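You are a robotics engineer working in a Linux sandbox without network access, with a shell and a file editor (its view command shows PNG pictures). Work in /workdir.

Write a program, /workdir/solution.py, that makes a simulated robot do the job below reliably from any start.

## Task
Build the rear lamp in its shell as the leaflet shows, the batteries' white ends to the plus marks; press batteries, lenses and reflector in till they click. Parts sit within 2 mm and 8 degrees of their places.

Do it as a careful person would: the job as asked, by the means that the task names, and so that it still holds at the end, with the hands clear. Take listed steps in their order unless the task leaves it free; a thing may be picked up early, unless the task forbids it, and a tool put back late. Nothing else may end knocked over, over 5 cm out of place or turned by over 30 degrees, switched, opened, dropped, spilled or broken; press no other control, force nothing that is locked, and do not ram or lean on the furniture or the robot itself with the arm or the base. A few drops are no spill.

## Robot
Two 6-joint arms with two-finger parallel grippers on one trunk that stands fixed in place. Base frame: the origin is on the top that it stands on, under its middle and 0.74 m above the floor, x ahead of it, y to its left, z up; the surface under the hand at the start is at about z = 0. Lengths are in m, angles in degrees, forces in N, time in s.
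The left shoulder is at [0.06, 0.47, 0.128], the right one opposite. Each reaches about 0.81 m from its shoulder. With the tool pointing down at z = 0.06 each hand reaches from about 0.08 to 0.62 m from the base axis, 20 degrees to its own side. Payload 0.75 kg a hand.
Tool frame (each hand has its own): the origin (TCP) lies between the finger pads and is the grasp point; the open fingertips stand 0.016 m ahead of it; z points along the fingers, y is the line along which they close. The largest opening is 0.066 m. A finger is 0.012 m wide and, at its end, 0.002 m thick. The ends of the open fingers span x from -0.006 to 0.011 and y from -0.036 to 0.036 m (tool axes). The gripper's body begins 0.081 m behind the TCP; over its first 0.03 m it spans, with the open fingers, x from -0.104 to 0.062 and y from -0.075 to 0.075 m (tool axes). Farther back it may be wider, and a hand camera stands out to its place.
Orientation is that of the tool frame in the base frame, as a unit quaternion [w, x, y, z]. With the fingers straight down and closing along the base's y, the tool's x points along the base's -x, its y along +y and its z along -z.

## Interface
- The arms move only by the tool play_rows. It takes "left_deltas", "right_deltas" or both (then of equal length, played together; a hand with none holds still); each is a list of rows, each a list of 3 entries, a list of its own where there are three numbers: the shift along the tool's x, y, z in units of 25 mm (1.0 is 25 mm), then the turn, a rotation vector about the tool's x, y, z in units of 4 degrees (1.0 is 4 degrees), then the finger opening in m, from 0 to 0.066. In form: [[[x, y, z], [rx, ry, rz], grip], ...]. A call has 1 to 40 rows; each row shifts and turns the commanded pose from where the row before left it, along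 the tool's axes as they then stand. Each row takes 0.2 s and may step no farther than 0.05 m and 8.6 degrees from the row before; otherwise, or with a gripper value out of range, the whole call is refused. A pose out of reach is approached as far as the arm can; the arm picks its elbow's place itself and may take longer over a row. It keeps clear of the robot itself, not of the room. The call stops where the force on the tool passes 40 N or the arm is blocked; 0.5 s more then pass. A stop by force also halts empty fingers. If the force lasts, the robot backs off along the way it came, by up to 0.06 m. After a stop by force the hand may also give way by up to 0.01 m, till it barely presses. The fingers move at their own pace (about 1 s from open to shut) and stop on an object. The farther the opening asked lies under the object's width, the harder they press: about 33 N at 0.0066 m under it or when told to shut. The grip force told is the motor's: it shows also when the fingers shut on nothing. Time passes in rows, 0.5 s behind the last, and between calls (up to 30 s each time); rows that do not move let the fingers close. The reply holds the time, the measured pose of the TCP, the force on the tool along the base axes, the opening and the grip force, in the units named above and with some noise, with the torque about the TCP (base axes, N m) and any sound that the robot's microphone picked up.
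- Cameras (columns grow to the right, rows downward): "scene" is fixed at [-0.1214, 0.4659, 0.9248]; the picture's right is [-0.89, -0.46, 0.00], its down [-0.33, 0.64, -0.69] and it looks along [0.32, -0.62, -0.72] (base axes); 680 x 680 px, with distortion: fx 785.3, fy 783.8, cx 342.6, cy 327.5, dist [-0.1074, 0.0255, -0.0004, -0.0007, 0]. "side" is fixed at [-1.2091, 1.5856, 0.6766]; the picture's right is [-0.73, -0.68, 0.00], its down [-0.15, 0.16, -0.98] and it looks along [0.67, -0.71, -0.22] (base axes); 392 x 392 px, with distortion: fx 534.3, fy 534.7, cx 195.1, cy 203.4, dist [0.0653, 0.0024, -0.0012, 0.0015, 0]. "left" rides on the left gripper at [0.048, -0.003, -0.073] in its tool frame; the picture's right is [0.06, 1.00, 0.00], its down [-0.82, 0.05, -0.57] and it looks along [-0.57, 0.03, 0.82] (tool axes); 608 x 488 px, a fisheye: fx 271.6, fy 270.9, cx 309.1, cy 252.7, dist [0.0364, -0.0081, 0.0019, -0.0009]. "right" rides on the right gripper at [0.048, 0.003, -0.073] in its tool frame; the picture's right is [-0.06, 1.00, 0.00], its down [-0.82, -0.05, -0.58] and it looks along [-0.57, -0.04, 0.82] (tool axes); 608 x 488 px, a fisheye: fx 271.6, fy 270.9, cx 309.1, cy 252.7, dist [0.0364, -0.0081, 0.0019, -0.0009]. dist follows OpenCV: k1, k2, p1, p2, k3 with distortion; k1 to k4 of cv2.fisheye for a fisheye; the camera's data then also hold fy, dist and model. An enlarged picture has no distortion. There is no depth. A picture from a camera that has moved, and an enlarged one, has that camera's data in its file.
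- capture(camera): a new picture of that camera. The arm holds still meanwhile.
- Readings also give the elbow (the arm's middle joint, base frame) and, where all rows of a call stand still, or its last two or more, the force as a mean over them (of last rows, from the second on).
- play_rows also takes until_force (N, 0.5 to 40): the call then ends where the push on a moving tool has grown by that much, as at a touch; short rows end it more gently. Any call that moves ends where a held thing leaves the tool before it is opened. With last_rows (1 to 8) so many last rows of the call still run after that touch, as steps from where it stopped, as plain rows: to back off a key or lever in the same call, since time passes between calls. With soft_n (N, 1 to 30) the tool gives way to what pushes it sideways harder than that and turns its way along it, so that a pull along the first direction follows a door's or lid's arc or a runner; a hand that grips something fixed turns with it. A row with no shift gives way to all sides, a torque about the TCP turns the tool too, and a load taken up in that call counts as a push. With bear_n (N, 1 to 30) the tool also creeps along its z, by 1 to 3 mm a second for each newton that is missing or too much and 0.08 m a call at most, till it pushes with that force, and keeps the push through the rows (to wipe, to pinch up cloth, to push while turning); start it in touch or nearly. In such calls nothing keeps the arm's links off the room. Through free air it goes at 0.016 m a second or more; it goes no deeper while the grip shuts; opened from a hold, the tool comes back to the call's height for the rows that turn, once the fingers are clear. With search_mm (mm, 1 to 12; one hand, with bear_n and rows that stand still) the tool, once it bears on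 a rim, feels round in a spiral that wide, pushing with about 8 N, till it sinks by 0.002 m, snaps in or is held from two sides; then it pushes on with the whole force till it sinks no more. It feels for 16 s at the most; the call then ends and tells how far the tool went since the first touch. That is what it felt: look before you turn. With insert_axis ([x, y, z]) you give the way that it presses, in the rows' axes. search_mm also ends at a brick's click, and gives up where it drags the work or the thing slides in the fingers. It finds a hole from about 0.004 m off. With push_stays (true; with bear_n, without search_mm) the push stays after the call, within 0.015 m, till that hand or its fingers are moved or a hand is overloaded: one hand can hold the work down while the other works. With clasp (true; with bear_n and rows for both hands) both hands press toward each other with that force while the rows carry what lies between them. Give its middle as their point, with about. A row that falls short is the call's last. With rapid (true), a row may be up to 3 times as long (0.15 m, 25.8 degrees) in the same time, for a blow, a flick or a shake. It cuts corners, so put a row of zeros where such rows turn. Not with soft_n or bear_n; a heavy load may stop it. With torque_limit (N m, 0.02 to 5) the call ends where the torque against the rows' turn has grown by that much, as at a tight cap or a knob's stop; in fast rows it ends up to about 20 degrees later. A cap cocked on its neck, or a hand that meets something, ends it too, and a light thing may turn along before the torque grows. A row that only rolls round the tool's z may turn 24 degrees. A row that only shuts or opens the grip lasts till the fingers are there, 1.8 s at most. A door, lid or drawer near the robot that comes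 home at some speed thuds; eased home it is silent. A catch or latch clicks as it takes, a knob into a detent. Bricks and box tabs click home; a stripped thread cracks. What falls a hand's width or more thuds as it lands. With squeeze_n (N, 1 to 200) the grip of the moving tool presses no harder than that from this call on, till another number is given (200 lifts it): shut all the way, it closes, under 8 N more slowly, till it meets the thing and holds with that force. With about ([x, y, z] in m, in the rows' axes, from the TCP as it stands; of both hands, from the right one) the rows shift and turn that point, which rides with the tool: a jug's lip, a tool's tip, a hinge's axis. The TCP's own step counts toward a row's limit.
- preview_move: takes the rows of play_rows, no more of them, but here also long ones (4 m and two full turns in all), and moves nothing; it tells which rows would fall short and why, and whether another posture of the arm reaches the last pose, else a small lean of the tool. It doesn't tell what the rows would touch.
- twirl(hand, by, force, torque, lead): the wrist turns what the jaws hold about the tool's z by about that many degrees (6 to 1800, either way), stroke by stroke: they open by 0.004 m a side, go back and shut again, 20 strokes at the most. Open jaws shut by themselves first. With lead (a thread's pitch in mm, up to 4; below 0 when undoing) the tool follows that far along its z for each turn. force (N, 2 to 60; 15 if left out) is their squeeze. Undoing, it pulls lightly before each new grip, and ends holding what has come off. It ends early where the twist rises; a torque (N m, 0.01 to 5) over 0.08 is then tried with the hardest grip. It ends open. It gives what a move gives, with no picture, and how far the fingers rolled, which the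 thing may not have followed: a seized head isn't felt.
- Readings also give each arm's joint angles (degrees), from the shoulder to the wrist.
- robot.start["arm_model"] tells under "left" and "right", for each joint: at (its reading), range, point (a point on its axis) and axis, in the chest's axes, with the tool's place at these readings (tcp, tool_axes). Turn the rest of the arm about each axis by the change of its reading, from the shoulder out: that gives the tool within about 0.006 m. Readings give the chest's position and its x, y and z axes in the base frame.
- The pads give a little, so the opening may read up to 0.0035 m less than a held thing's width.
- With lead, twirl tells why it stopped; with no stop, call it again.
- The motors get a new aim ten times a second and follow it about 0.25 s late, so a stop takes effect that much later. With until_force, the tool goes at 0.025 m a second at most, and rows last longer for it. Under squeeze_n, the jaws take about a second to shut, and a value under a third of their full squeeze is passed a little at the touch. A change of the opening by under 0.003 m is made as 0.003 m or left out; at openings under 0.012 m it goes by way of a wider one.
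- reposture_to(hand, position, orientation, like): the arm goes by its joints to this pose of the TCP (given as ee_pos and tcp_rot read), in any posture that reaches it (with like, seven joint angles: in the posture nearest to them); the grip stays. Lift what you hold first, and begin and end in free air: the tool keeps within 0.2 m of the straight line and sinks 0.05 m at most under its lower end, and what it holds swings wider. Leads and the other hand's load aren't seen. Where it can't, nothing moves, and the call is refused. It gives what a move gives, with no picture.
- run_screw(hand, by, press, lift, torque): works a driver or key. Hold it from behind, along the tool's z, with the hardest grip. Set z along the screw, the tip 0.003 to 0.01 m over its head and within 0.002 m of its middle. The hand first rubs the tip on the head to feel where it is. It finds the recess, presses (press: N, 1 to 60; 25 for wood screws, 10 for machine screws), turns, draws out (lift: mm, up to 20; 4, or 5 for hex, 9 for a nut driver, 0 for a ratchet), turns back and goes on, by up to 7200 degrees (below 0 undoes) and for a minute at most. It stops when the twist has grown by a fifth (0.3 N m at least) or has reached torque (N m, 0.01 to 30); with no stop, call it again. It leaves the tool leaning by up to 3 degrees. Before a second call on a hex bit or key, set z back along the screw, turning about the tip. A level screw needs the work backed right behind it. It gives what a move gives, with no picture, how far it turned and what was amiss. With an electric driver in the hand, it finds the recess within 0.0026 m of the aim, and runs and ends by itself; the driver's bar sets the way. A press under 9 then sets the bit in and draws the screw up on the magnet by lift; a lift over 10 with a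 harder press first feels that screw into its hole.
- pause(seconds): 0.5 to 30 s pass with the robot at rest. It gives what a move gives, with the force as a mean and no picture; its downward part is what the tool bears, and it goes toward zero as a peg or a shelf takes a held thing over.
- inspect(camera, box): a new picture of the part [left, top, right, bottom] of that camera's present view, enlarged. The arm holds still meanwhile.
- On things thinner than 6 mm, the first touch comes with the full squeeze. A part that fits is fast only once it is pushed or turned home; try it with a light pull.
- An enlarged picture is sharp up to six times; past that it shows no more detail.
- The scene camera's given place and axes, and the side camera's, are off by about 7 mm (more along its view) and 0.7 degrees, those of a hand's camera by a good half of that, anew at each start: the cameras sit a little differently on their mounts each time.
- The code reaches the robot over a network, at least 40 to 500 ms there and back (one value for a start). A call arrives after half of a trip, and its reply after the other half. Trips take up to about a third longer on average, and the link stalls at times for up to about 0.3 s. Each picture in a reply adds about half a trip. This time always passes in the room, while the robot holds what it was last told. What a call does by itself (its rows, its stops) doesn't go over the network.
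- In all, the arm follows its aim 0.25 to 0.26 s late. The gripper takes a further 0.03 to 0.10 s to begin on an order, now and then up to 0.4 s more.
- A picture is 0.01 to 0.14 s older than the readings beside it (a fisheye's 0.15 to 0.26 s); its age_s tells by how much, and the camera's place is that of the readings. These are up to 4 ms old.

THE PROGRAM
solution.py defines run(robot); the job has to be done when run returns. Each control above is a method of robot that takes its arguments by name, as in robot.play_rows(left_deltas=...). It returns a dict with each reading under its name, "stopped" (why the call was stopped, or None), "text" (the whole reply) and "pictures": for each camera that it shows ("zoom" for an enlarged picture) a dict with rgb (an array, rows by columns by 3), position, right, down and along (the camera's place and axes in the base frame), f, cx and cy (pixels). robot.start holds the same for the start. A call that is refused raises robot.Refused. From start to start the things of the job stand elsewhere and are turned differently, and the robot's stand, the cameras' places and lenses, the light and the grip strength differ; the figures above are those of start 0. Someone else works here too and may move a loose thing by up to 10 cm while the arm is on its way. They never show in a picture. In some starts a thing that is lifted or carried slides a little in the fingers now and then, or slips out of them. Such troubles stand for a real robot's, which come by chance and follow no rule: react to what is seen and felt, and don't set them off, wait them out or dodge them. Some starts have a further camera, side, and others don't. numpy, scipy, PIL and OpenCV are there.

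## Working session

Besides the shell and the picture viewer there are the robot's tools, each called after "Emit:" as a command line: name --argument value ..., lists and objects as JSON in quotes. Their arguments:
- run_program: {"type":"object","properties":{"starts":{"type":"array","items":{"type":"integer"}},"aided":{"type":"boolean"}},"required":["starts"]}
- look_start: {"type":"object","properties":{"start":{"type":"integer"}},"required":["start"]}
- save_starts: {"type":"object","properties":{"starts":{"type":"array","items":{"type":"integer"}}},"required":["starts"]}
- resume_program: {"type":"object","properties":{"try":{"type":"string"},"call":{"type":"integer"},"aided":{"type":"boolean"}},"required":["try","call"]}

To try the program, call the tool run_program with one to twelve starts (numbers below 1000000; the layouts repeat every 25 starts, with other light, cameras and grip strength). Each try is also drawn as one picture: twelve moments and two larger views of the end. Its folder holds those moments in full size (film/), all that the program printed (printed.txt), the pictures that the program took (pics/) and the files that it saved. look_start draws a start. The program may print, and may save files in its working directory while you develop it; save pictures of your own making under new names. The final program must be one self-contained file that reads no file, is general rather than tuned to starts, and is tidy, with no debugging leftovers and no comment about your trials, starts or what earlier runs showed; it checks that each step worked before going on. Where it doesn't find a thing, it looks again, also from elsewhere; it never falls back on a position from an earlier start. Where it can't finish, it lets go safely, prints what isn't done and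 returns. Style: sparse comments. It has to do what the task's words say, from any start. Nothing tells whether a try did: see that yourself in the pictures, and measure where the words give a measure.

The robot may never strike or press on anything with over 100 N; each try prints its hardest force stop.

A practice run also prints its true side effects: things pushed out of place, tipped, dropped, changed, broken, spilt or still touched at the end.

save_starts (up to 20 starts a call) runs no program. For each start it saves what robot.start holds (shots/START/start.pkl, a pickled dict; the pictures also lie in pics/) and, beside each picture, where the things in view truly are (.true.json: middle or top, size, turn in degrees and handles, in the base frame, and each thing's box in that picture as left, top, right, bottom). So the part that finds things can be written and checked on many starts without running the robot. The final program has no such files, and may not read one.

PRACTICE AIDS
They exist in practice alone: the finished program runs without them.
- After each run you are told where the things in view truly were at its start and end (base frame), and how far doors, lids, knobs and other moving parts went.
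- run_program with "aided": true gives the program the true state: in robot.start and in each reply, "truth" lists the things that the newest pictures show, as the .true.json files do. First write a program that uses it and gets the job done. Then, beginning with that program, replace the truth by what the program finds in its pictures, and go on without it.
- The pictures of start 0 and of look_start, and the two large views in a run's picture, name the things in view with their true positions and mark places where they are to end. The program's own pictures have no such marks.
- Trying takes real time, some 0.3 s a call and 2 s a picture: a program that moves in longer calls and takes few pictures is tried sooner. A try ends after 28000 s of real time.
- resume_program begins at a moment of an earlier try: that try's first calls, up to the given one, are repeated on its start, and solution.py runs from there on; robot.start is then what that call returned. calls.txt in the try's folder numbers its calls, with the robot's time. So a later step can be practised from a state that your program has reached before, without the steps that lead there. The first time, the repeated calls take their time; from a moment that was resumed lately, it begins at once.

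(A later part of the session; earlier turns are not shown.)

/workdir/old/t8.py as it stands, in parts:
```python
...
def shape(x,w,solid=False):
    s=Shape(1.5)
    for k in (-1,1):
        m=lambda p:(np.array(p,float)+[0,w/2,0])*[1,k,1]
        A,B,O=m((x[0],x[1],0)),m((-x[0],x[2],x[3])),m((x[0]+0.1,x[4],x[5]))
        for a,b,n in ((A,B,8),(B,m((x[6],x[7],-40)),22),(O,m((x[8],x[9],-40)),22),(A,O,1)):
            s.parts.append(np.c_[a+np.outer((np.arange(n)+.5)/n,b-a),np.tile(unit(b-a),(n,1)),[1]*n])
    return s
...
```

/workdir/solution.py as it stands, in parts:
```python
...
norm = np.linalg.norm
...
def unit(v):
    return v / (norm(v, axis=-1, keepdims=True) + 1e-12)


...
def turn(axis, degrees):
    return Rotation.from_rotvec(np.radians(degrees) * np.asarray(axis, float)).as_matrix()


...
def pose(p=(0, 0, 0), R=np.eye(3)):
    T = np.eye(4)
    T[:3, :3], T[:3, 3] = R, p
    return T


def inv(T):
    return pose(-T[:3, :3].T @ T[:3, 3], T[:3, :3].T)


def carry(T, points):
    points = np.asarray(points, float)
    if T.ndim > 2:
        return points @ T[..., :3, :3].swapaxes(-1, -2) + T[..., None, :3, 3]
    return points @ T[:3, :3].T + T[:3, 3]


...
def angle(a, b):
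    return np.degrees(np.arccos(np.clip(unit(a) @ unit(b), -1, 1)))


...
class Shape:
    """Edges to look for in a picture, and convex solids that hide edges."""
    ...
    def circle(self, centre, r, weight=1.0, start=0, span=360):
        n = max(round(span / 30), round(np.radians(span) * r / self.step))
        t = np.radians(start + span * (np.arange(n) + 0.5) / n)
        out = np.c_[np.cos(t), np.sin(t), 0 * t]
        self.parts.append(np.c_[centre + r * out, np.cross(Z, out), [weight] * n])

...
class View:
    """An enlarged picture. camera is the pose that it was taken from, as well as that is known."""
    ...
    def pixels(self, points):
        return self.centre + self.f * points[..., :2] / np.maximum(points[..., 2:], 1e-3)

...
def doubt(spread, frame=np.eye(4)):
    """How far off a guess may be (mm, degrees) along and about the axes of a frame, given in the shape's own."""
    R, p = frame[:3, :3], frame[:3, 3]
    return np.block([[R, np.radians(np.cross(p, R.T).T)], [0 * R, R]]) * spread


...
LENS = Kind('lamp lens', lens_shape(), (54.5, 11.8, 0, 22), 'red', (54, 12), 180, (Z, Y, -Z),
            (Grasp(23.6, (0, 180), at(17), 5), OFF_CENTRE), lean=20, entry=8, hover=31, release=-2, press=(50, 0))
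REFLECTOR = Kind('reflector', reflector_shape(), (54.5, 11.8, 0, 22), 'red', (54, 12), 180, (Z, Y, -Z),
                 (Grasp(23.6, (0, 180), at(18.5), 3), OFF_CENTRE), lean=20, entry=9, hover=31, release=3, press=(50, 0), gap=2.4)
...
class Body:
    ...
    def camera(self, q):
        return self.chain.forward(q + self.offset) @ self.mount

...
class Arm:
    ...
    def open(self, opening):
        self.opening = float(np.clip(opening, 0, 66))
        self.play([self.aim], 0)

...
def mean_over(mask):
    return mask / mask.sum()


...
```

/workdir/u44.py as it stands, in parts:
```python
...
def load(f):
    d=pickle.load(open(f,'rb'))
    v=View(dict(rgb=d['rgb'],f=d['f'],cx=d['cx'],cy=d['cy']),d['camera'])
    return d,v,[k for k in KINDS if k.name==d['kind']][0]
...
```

```bash
cd /workdir && cat > rf.py <<'E'
import pickle,sys,glob,cv2,numpy as np
from solution import *
tiles=[]
for f in sys.argv[1:]:
    row=[]
    for d in pickle.load(open(f,'rb')):
        im=cv2.resize(d['rgb'],(330,330),interpolation=cv2.INTER_AREA)
        cv2.putText(im,f"{d['kind'][:4]} {d['tilt']} {d['more']}",(3,14),0,0.5,(0,0,255),1)
        row.append(im)
    tiles.append(np.hstack(row))
cv2.imwrite('v/a.png',np.vstack(tiles)[...,::-1])
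E
python3 rf.py runs/052_start2/data_lamp{0,1,2}.pkl runs/052_start2/data_refl{0,1}.pkl
```

```text
(no output)
```

View /workdir/v/a.png

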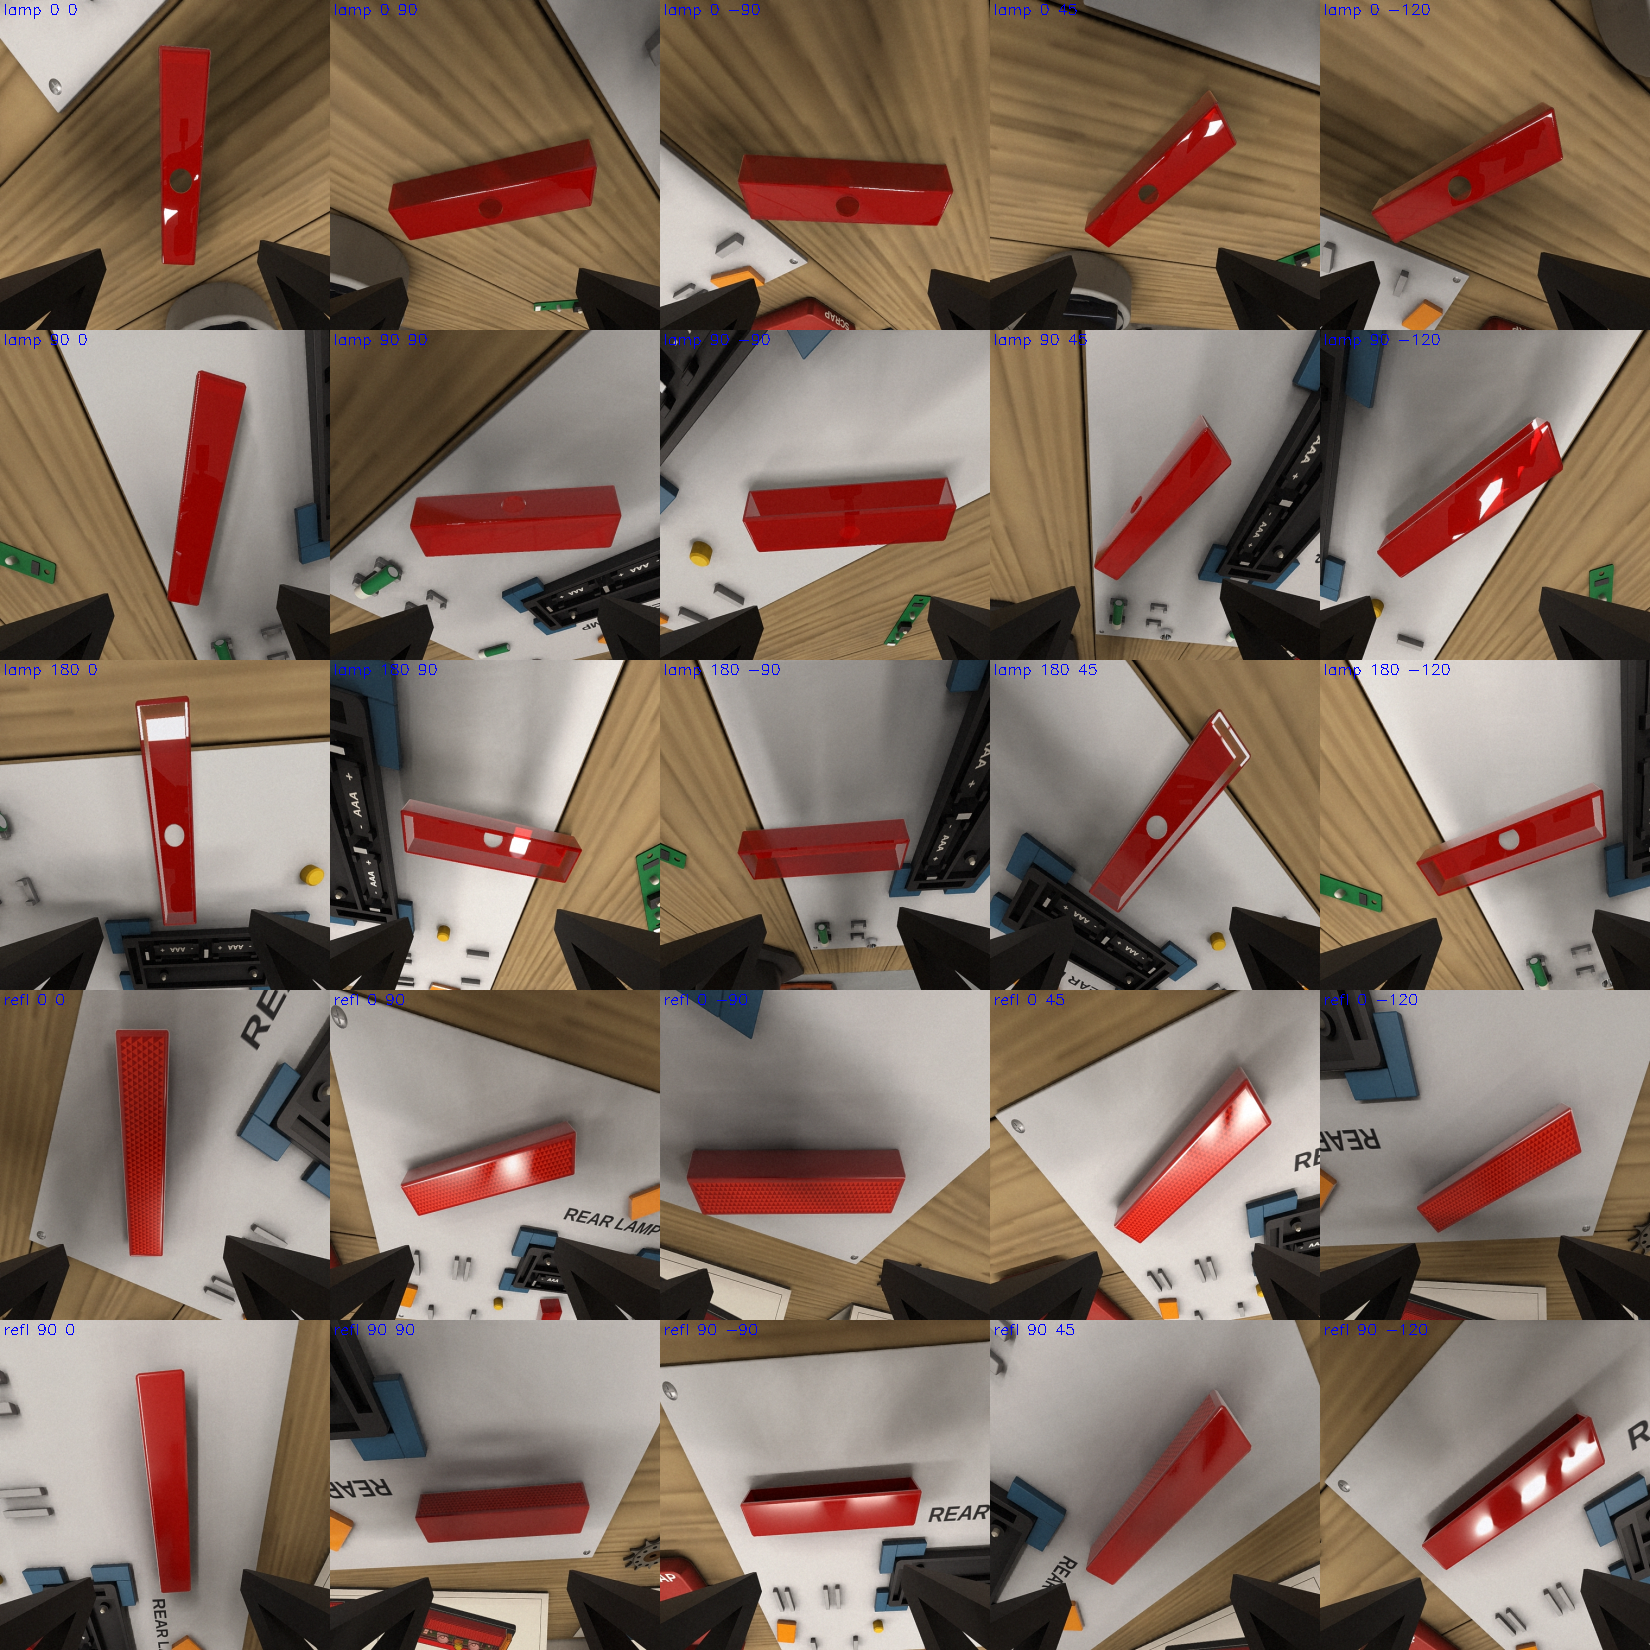

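```bash
cd /workdir && cat > rf2.py <<'E'
import pickle,sys,glob,cv2,numpy as np
from solution import *
def mkview(d):
    v=View(dict(rgb=d['rgb'],f=min(d['f'],1000),cx=d['cx'],cy=d['cy']),d['camera']); v.f=d['f']; return v
def face(view,T,res=4,half=(54,11)):
    pts=np.dstack(np.mgrid[-half[1]:half[1]:1/res,-half[0]:half[0]:1/res,22:23][...,0][[1,0,2]])
    uv=view.pixels(carry(inv(view.camera)@T,pts)).astype(np.float32)
    return cv2.remap(view.rgb,uv,None,cv2.INTER_LINEAR)
if __name__=='__main__':
    rows=[]
    for f in sys.argv[1:]:
        for d in pickle.load(open(f,'rb')):
            v=mkview(d); T=d['T']
            im=face(v,T)
            g=np.log(im[...,0].astype(float)+20); g=g-cv2.GaussianBlur(g,(0,0),6)
            F=abs(np.fft.fftshift(np.fft.fft2(g*np.outer(np.hanning(g.shape[0]),np.hanning(g.shape[1])),(432,432))))[216-108:216+108,216-108:216+108]
            F=cv2.resize(np.clip(F*3,0,255).astype(np.uint8),(88,88),interpolation=cv2.INTER_AREA)
            rows.append(np.hstack([im,np.dstack([np.clip(128+g*500,0,255).astype(np.uint8)]*3),np.dstack([F]*3)]))
            print(d['kind'],d['tilt'],d['more'],round(d['f']),d['rgb'].shape, round(angle(T[:3,2],v.camera[:3,3]-carry(T,22*Z))))
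    cv2.imwrite('v/a.png',np.vstack(rows)[...,::-1])
E
python3 rf2.py runs/052_start2/data_refl{0,1}.pkl runs/052_start2/data_lamp{0,1}.pkl
```

```text
reflector 0 0 437 (608, 608, 3) 8
reflector 0 90 396 (608, 608, 3) 23
reflector 0 -90 474 (608, 608, 3) 42
reflector 0 45 424 (608, 608, 3) 29
reflector 0 -120 390 (608, 608, 3) 20
reflector 90 0 408 (608, 608, 3) 97
reflector 90 90 377 (608, 608, 3) 55
reflector 90 -90 395 (608, 608, 3) 119
reflector 90 45 448 (608, 608, 3) 80
reflector 90 -120 437 (608, 608, 3) 107
lamp lens 0 0 427 (608, 608, 3) 8
lamp lens 0 90 474 (608, 608, 3) 41
lamp lens 0 -90 474 (608, 608, 3) 41
lamp lens 0 45 394 (608, 608, 3) 29
lamp lens 0 -120 447 (608, 608, 3) 19
lamp lens 90 0 459 (608, 608, 3) 95
lamp lens 90 90 464 (608, 608, 3) 53
lamp lens 90 -90 465 (608, 608, 3) 131
lamp lens 90 45 395 (608, 608, 3) 79
lamp lens 90 -120 461 (608, 608, 3) 99
```

View /workdir/v/a.png

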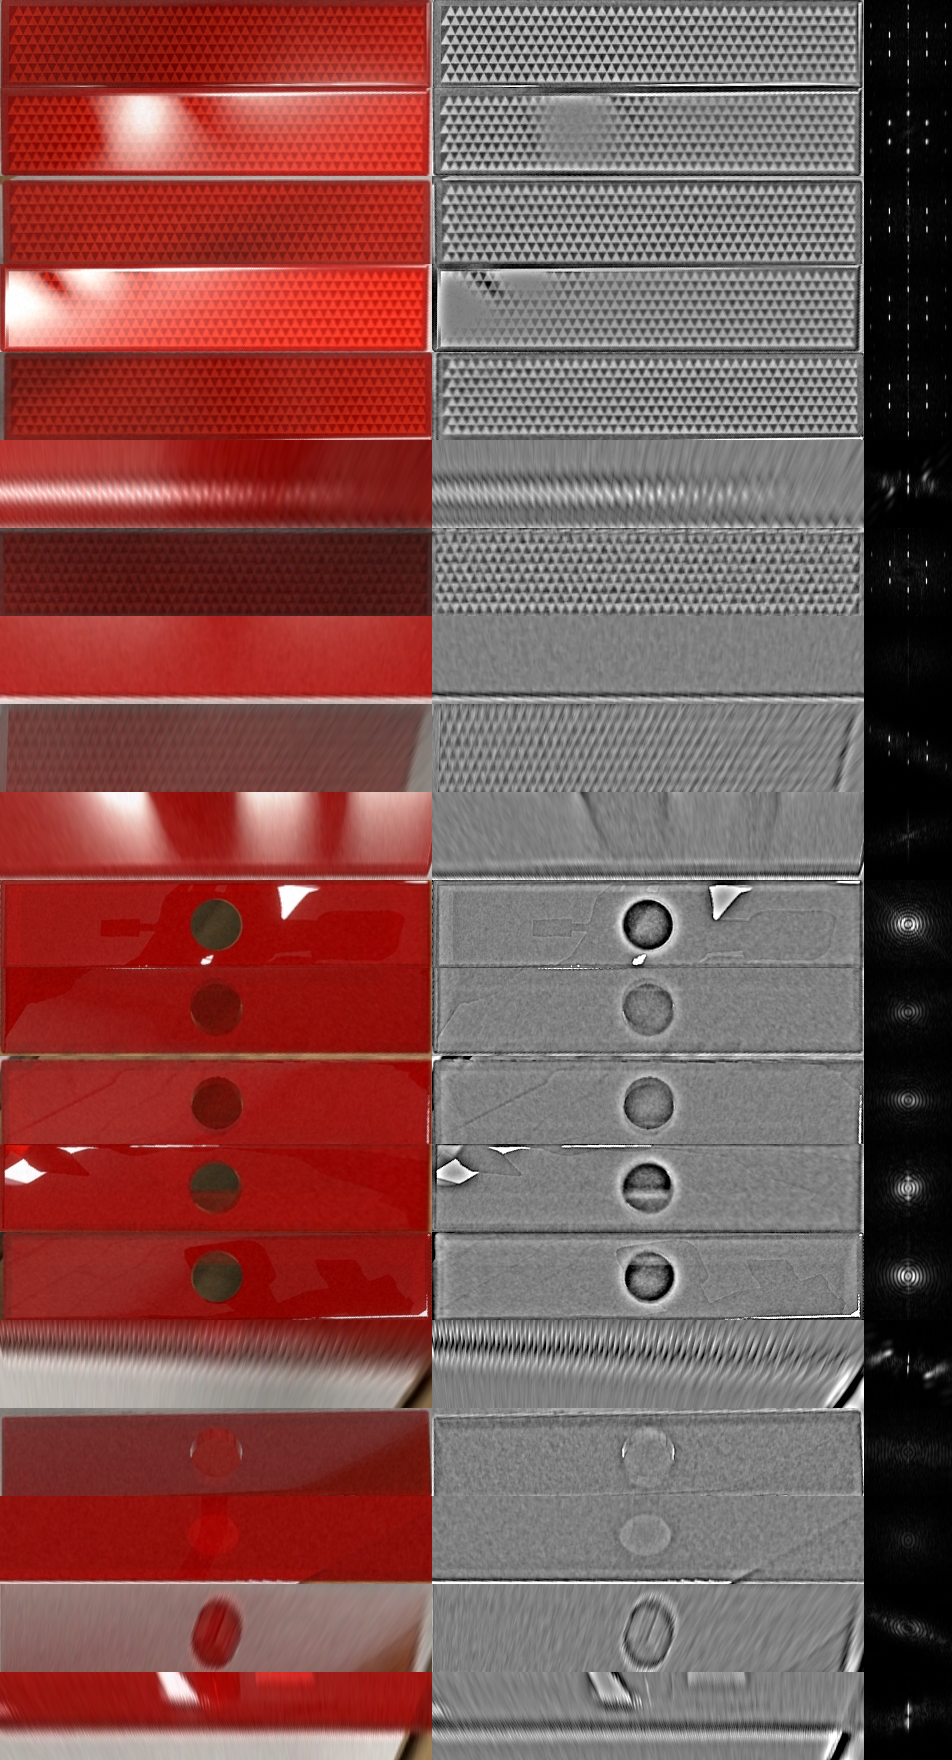

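```bash
cd /workdir && cat > rf3.py <<'E'
import pickle,sys,glob,cv2,numpy as np
from solution import *
from rf2 import mkview,face
for d in pickle.load(open('runs/052_start2/data_refl0.pkl','rb'))+pickle.load(open('runs/052_start2/data_refl1.pkl','rb'))[1:2]:
    im=face(mkview(d),d['T'])
    g=np.log(im[...,0].astype(float)+20); g=g-cv2.GaussianBlur(g,(0,0),6)
    F=abs(np.fft.rfft(g*np.hanning(432),4320)).mean(0); k=200+F[200:].argmax(); print(4320/k/4)
    F=abs(np.fft.rfft(g.T*np.hanning(88),880)).mean(0); k=20+F[20:].argmax(); print('   ',880/k/4)
E
python3 rf3.py; cat harness.py | head -60; cat dbg0.py dbg1.py
```

```text
2.3580786026200875
    4.782608695652174
2.3529411764705883
    4.680851063829787
2.347826086956522
    4.782608695652174
2.347826086956522
    4.680851063829787
2.3529411764705883
    4.680851063829787
2.4107142857142856
    5.0
import pickle,numpy as np,solution as S
from solution import *
class Fake:
    def __init__(s,n=0): s.start=pickle.load(open(f'shots/{n}/start.pkl','rb'))
    def preview_move(s,**k): return {'text':'ok'}
S.note=lambda *a:None
def job(n=0,shell=(335,-215)):
    j=Job(Fake(n)); j.body.fixture=pose((*shell,4)); j.plan.fixed=[Box(j.body.fixture,(x-a,y-b,0),(x+a,y+b,top),2) for x,y,a,b,top in BLOCKS]
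    return j
import os, time
TRUTH, KIN = {}, []
np.set_printoptions(precision=2, suppress=True, linewidth=200)
def note(*a):
    with open('log.txt', 'a') as f:
        f.write(' '.join(f'{x:.2f}' if isinstance(x, float) else str(x) for x in a) + '\n')

_fit, _n = fit, [0]
def fit(shape, view, guess, doubts, covers=(), tries=1500):
    T, score = _fit(shape, view, guess, doubts, covers, tries)
    if not hasattr(view, 'no'):
        _n[0] += 1; view.no = _n[0]; view.fits = []
    view.fits.append((score, shape, T, covers))
    im = (255 * (view.rgb[..., ::-1] / 255.) ** 0.75).astype(np.uint8)
    k = 608 / len(im); im = cv2.resize(im, (608, 608), interpolation=cv2.INTER_CUBIC)
    best = {}
    for f in view.fits:
        if f[0] >= best.get(id(f[1]), (0,))[0]: best[id(f[1])] = f
    for j, (sc, sh, TT, cov) in enumerate(sorted(best.values(), key=lambda f: -f[0])[:2]):
        uv = visible_edges(sh, inv(view.camera) @ TT, view, [(c, inv(view.camera) @ w, g) for c, w, g in cov])[0]
        for p in uv: cv2.circle(im, tuple(np.rint(((p + 0.5) * k - 0.5) * 16).astype(int)), 14, [(0, 255, 255), (255, 0, 255)][j], -1, cv2.LINE_AA, 4)
        cv2.putText(im, f'{view.no} {sc:.2f}', (5, 40 + 22 * j), 0, 0.7, (0, 0, 255), 2)
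    cv2.imwrite(f'o{view.no:03d}.jpg', im)
    note(f'      [{view.no}]', end := '') if False else None
    LAST[0] = view.no
    return T, score
LAST = [0]
_note = note
def note(*a): _note(f'{LAST[0]:3d}', *a)
def finish(job):
    np.save('kin.npy', KIN)
    note('END', job.arm.reply['time_s'])
    if job.body.fixture is not None:
        with suppress(Trouble): job.plan.gaze(job.body.fixture[:3, 3], 200, 15, 0); job.see_shell()
_see_held = Job.see_held
def see_held(self, covers=()):
    look = self.arm.look
    def spy(points):
        v = look(points)
        if self.part.kind.long:
            import pickle
            pickle.dump(dict(rgb=v.rgb, f=v.f, cx=v.centre[0], cy=v.centre[1], camera=v.camera, grip=self.arm.grip, held=self.held, kind=self.part.kind.name, width=self.arm.width, shell=self.shell if covers else None), open(f'held{_n[0] + 1:03d}.pkl', 'wb'))
        return v
    self.arm.look = spy
    try: _see_held(self, covers)
    finally: del self.arm.look
Job.see_held = see_held
_note2 = note
def note(*a):
    _note2(*a)
    if a[0] in ('  fitted', '  engaged', 'TROUBLE', '  shell') and TRUTH.get('now') and NAME[0]:
        th = TRUTH['now']; S = [t for t in th if t['name'] == 'lamp shell']
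        if S:
            near = [(t['name'].split()[-1][:4], (1000 * (np.array(t['centre']) - S[0]['centre'])).round().astype(int).tolist(), round(t.get('tilt', 0))) for t in th if t['name'].split()[-1] in ('board', 'cup', 'button', 'battery', 'lens', 'reflector')]
            bad = [n for n in near if abs(n[1][0]) < 40 and abs(n[1][1]) < 75 and n[1][2] < 22 and n[0] in ('boar', 'cup', 'butt') and (n[2] > 5 or abs(n[1][0] - 14) > 1)]
            if bad != NAME[1]: _note2('      ODD', bad)
            NAME[1] = bad
NAME = [1, []]
```

```bash
cd /workdir && cat > rf4.py <<'E'
import pickle,sys,glob,cv2,numpy as np
import solution as S
from solution import *
from rf2 import mkview
fit=S._fit
HOLE=Shape(1); HOLE.circle((0,0,22),6.5)
def rolled(T,roll): return T@pose(11*Z,turn(X,roll))@pose(-11*Z)
def marked(view,kind,T):
    facing=unit(carry(inv(T),view.camera[:3,3])-22*Z)[2]
    if kind is LENS:
        return fit(HOLE,view,T,doubt((1,1,1,0,0,0)),(),600)[1] if abs(facing)>0.4 else 0
    if facing<0.4: return 0
    pts=np.dstack(np.mgrid[-50:50:0.3,-8:8:0.5,22:23][...,0])
    uv=view.pixels(carry(inv(view.camera)@T,pts)).astype(np.float32)
    g=np.log(cv2.remap(view.rgb[...,0],uv,None,cv2.INTER_LINEAR)+20.)
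    g=np.clip(g-cv2.GaussianBlur(g,(0,0),4),-0.05,0.05)
    P=(abs(np.fft.rfft(g,axis=0))**2).sum(1)
    return P[39:47].sum()/P.sum()
if __name__=='__main__':
  for f in sorted(glob.glob('runs/05[2-9]*/data_*.pkl')):
    for d in pickle.load(open(f,'rb')):
        v=mkview(d); T=d['T']
        print(f[5:15],d['kind'][:4],d['n'],d['tilt'],f"{d['more']:5d}",*[np.array([marked(v,k,rolled(T,r)) for r in (0,90,180,-90)],float) for k in (LENS,REFLECTOR)])
    print()
E
python3 rf4.py
```

```text
052_start1 lamp 0 4     0 [0.75 0.   0.32 0.  ] [0.06 0.   0.   0.  ]
052_start1 lamp 0 4    90 [0.66 0.19 0.16 0.22] [0.01 0.03 0.   0.  ]
052_start1 lamp 0 4   -90 [0.55 0.28 0.15 0.1 ] [0.02 0.   0.   0.03]
052_start1 lamp 0 4    45 [0.6  0.   0.16 0.  ] [0.02 0.   0.   0.  ]
052_start1 lamp 0 4  -120 [0.8  0.   0.16 0.  ] [0.02 0.   0.   0.  ]

052_start1 lamp 1 90     0 [0.   0.13 0.   0.15] [0.   0.   0.   0.02]
052_start1 lamp 1 90    90 [0.62 0.43 0.07 0.07] [0.04 0.   0.   0.02]
052_start1 lamp 1 90   -90 [0.15 0.11 0.15 0.06] [0.   0.   0.08 0.03]
052_start1 lamp 1 90    45 [0.   0.18 0.   0.2 ] [0.   0.   0.   0.02]
052_start1 lamp 1 90  -120 [0.   0.08 0.   0.17] [0.   0.   0.   0.03]

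052_start1 lamp 2 []     0 [0.48 0.   0.38 0.  ] [0.   0.   0.04 0.  ]
052_start1 lamp 2 []    90 [0.38 0.02 0.12 0.23] [0.   0.   0.01 0.02]
052_start1 lamp 2 []   -90 [0.13 0.11 0.1  0.1 ] [0.   0.02 0.01 0.  ]
052_start1 lamp 2 []    45 [0.67 0.   0.11 0.  ] [0.   0.   0.02 0.  ]
052_start1 lamp 2 []  -120 [0.52 0.   0.2  0.  ] [0.   0.   0.01 0.  ]

052_start1 lamp 3 180     0 [0.   0.94 0.   0.18] [0.   0.   0.   0.04]
052_start1 lamp 3 180    90 [0.17 0.37 0.08 0.11] [0.02 0.   0.   0.01]
052_start1 lamp 3 180   -90 [0.17 0.17 0.18 0.09] [0.   0.   0.05 0.01]
052_start1 lamp 3 180    45 [0.   0.49 0.   0.11] [0.   0.   0.   0.02]
052_start1 lamp 3 180  -120 [0.   0.25 0.   0.16] [0.   0.   0.   0.02]

052_start2 lamp 0 0     0 [0.91 0.   0.3  0.  ] [0.03 0.   0.   0.  ]
052_start2 lamp 0 0    90 [0.68 0.27 0.27 0.43] [0.04 0.06 0.   0.  ]
052_start2 lamp 0 0   -90 [0.74 0.48 0.25 0.22] [0.03 0.   0.   0.04]
052_start2 lamp 0 0    45 [0.73 0.   0.17 0.41] [0.02 0.   0.   0.  ]
052_start2 lamp 0 0  -120 [0.89 0.   0.2  0.  ] [0.04 0.   0.   0.  ]

052_start2 lamp 1 90     0 [0.   0.16 0.   0.22] [0.   0.   0.   0.06]
052_start2 lamp 1 90    90 [0.56 0.42 0.18 0.19] [0.05 0.   0.   0.05]
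052_start2 lamp 1 90   -90 [0.24 0.23 0.31 0.18] [0.   0.   0.07 0.05]
052_start2 lamp 1 90    45 [0.   0.2  0.   0.25] [0.   0.   0.   0.04]
052_start2 lamp 1 90  -120 [0.   0.21 0.   0.34] [0.   0.   0.   0.03]

052_start2 lamp 2 180     0 [0.89 0.   0.32 0.  ] [0.   0.   0.03 0.  ]
052_start2 lamp 2 180    90 [0.65 0.25 0.06 0.  ] [0.   0.   0.03 0.  ]
052_start2 lamp 2 180   -90 [0.14 0.18 0.17 0.18] [0.   0.09 0.01 0.  ]
052_start2 lamp 2 180    45 [0.12 0.   0.19 0.  ] [0.   0.   0.03 0.  ]
052_start2 lamp 2 180  -120 [0.67 0.   0.14 0.  ] [0.   0.   0.03 0.  ]

052_start2 lamp 3 90     0 [0.   0.24 0.   0.21] [0.   0.   0.   0.03]
052_start2 lamp 3 90    90 [0.75 0.48 0.26 0.28] [0.06 0.   0.   0.03]
052_start2 lamp 3 90   -90 [0.25 0.23 0.2  0.23] [0.   0.   0.09 0.06]
052_start2 lamp 3 90    45 [0.   0.15 0.22 0.17] [0.   0.   0.   0.02]
052_start2 lamp 3 90  -120 [0.   0.23 0.   0.27] [0.   0.   0.   0.04]

052_start2 lamp 4 0     0 [0.95 0.   0.33 0.  ] [0.05 0.   0.   0.  ]
052_start2 lamp 4 0    90 [0.88 0.24 0.09 0.23] [0.03 0.07 0.   0.  ]
052_start2 lamp 4 0   -90 [0.66 0.37 0.19 0.23] [0.03 0.   0.   0.06]
052_start2 lamp 4 0    45 [0.93 0.   0.18 0.  ] [0.03 0.   0.   0.  ]
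052_start2 lamp 4 0  -120 [0.93 0.   0.23 0.  ] [0.04 0.   0.   0.  ]

052_start2 refl 0 0     0 [0.49 0.   0.47 0.  ] [0.31 0.   0.   0.  ]
052_start2 refl 0 0    90 [0.28 0.   0.25 0.39] [0.32 0.   0.   0.  ]
052_start2 refl 0 0   -90 [0.41 0.44 0.23 0.22] [0.36 0.   0.   0.07]
052_start2 refl 0 0    45 [0.29 0.   0.22 0.  ] [0.34 0.   0.   0.  ]
052_start2 refl 0 0  -120 [0.46 0.   0.4  0.  ] [0.31 0.   0.   0.  ]

052_start2 refl 1 90     0 [0.   0.19 0.   0.18] [0.   0.   0.   0.09]
052_start2 refl 1 90    90 [0.34 0.32 0.11 0.19] [0.37 0.   0.   0.09]
052_start2 refl 1 90   -90 [0.22 0.22 0.   0.22] [0.   0.   0.   0.04]
052_start2 refl 1 90    45 [0.   0.15 0.   0.13] [0.   0.   0.   0.07]
052_start2 refl 1 90  -120 [0.   0.3  0.   0.36] [0.   0.   0.   0.02]
```

```bash
cd /workdir && cat > rf5.py <<'E'
import pickle,sys,glob,cv2,numpy as np
import solution as S
from solution import *
from rf2 import mkview
def rolled(T,roll): return T@pose(11*Z,turn(X,roll))@pose(-11*Z)
def front(view,T):
    pts=np.dstack(np.mgrid[-50:50:0.3,-12:12:0.3,22:23][...,0])
    uv=view.pixels(carry(inv(view.camera)@T,pts)).astype(np.float32)
    return np.log(cv2.remap(view.rgb,uv,None,cv2.INTER_LINEAR)+np.float32(20))
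def hole(level,q=25):
    u,v=np.mgrid[-28:29,-28:29]*0.3
    r,sector=np.hypot(u,v)-6.5,(np.degrees(np.arctan2(v,u))//30)%12
    steps=[norm(cv2.filter2D(level,-1,(mean_over((sector==k)&(r>0.1)&(r<1.3))-mean_over((sector==k)&(r<-0.1)&(r>-1.3))).astype(np.float32)),axis=2) for k in range(12)]
    ring=np.percentile(steps,q,axis=0)[:,33:48]
    return ring[159:175].max(), np.median(ring.max(1))
def marked(view,kind,T):
    facing=unit(carry(inv(T),view.camera[:3,3])-22*Z)[2]
    if abs(facing)<0.4: return 0
    a,b=hole(front(view,T))
    return a/(b+0.003)
if __name__=='__main__':
  for f in sorted(glob.glob('runs/05[1-9]*/data_*.pkl')):
    for d in pickle.load(open(f,'rb')):
        v=mkview(d); T=d['T']
        print(f[5:15],d['kind'][:4],d['n'],d['tilt'],f"{d['more']:5d}",*[np.array([marked(v,k,rolled(T,r)) for r in (0,90,180,-90)],float).round(1) for k in (LENS,)])
    print()
E
python3 rf5.py
```

```text
051_start1 lamp 0 4     0 [39.3  0.   1.   0. ]
051_start1 lamp 0 4    90 [24.   0.   4.8  0. ]
051_start1 lamp 0 4   -90 [41.8  0.   4.8  0. ]
051_start1 lamp 0 4    35 [27.6  0.   1.9  0. ]

051_start1 lamp 1 90     0 [1.8 0.  1.5 0. ]
051_start1 lamp 1 90    90 [1.6 0.  1.8 2.2]
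051_start1 lamp 1 90   -90 [1.6 0.  1.3 0. ]
051_start1 lamp 1 90    35 [1.6 0.  1.3 0. ]

051_start2 lamp 0 0     0 [21.4  0.   1.9  0. ]
051_start2 lamp 0 0    90 [23.9  0.   1.6  0. ]
051_start2 lamp 0 0   -90 [26.3  0.   1.4  0. ]
051_start2 lamp 0 0    35 [25.   0.   1.7  0. ]

051_start2 lamp 1 90     0 [1.5 0.  2.  0. ]
051_start2 lamp 1 90    90 [2.  0.  1.5 0. ]
051_start2 lamp 1 90   -90 [1.3 2.2 1.3 0. ]
051_start2 lamp 1 90    35 [1.8 0.  1.5 0. ]

052_start1 lamp 0 4     0 [22.9  0.  12.1  0. ]
052_start1 lamp 0 4    90 [9.4 2.9 2.8 3.1]
052_start1 lamp 0 4   -90 [8.8 4.3 1.8 1.8]
052_start1 lamp 0 4    45 [35.6  0.   2.9  0. ]
052_start1 lamp 0 4  -120 [27.6  0.   4.   0. ]

052_start1 lamp 1 90     0 [0.  1.3 0.  1. ]
052_start1 lamp 1 90    90 [21.6  6.7  1.3  1.3]
052_start1 lamp 1 90   -90 [1.2 0.8 0.8 0.9]
052_start1 lamp 1 90    45 [0.  2.1 0.  1.9]
052_start1 lamp 1 90  -120 [0. 1. 0. 1.]

052_start1 lamp 2 []     0 [62.5  0.  51.3  0. ]
052_start1 lamp 2 []    90 [5.5 0.9 0.9 1.5]
052_start1 lamp 2 []   -90 [1.  1.1 0.9 1. ]
052_start1 lamp 2 []    45 [33.7  0.   1.1  0. ]
052_start1 lamp 2 []  -120 [47.5  0.   9.7  0. ]

052_start1 lamp 3 180     0 [ 0.  37.6  0.   1.6]
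052_start1 lamp 3 180    90 [1.1 4.  0.9 1. ]
052_start1 lamp 3 180   -90 [1.1 1.7 1.2 1. ]
052_start1 lamp 3 180    45 [ 0.  17.5  0.   5. ]
052_start1 lamp 3 180  -120 [ 0.  42.6  0.   4.2]

052_start2 lamp 0 0     0 [24.1  0.   2.3  0. ]
052_start2 lamp 0 0    90 [6.8 1.1 1.3 2.5]
052_start2 lamp 0 0   -90 [14.4  3.4  1.4  1.3]
052_start2 lamp 0 0    45 [9.1 0.  2.2 1.4]
052_start2 lamp 0 0  -120 [21.9  0.   1.1  0. ]

052_start2 lamp 1 90     0 [0.  1.1 0.  1.1]
052_start2 lamp 1 90    90 [6.9 3.6 1.3 1. ]
052_start2 lamp 1 90   -90 [2.  1.7 1.8 1.7]
052_start2 lamp 1 90    45 [0.  1.6 0.  1.1]
052_start2 lamp 1 90  -120 [0.  1.4 0.  2. ]

052_start2 lamp 2 180     0 [54.  0. 24.  0.]
052_start2 lamp 2 180    90 [22.3  1.1  2.3  0. ]
052_start2 lamp 2 180   -90 [1.  1.  0.9 0.9]
052_start2 lamp 2 180    45 [11.2  0.   1.5  0. ]
052_start2 lamp 2 180  -120 [37.6  0.   6.3  0. ]

052_start2 lamp 3 90     0 [0.  1.7 0.  1.2]
052_start2 lamp 3 90    90 [19.6  8.7  1.5  1.5]
052_start2 lamp 3 90   -90 [1.5 1.2 1.  1.4]
052_start2 lamp 3 90    45 [0.  2.3 1.1 1.1]
052_start2 lamp 3 90  -120 [0.  1.3 0.  1.7]

052_start2 lamp 4 0     0 [44.1  0.   2.5  0. ]
052_start2 lamp 4 0    90 [19.8  1.   1.3  1.7]
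052_start2 lamp 4 0   -90 [8.  2.6 1.2 1. ]
052_start2 lamp 4 0    45 [40.4  0.   2.4  0. ]
052_start2 lamp 4 0  -120 [42.1  0.   1.3  0. ]

052_start2 refl 0 0     0 [1.6 0.  1.6 0. ]
052_start2 refl 0 0    90 [1.5 0.  2.4 1.2]
052_start2 refl 0 0   -90 [1.4 1.3 1.2 1.4]
052_start2 refl 0 0    45 [1.1 0.  0.9 0. ]
052_start2 refl 0 0  -120 [1.7 0.  1.4 0. ]

052_start2 refl 1 90     0 [0.  1.2 0.  1.2]
052_start2 refl 1 90    90 [1.3 1.3 1.  1.1]
052_start2 refl 1 90   -90 [1.2 1.  0.  0.8]
052_start2 refl 1 90    45 [0.  1.  0.  1.1]
052_start2 refl 1 90  -120 [0.  1.2 0.  1.4]
```

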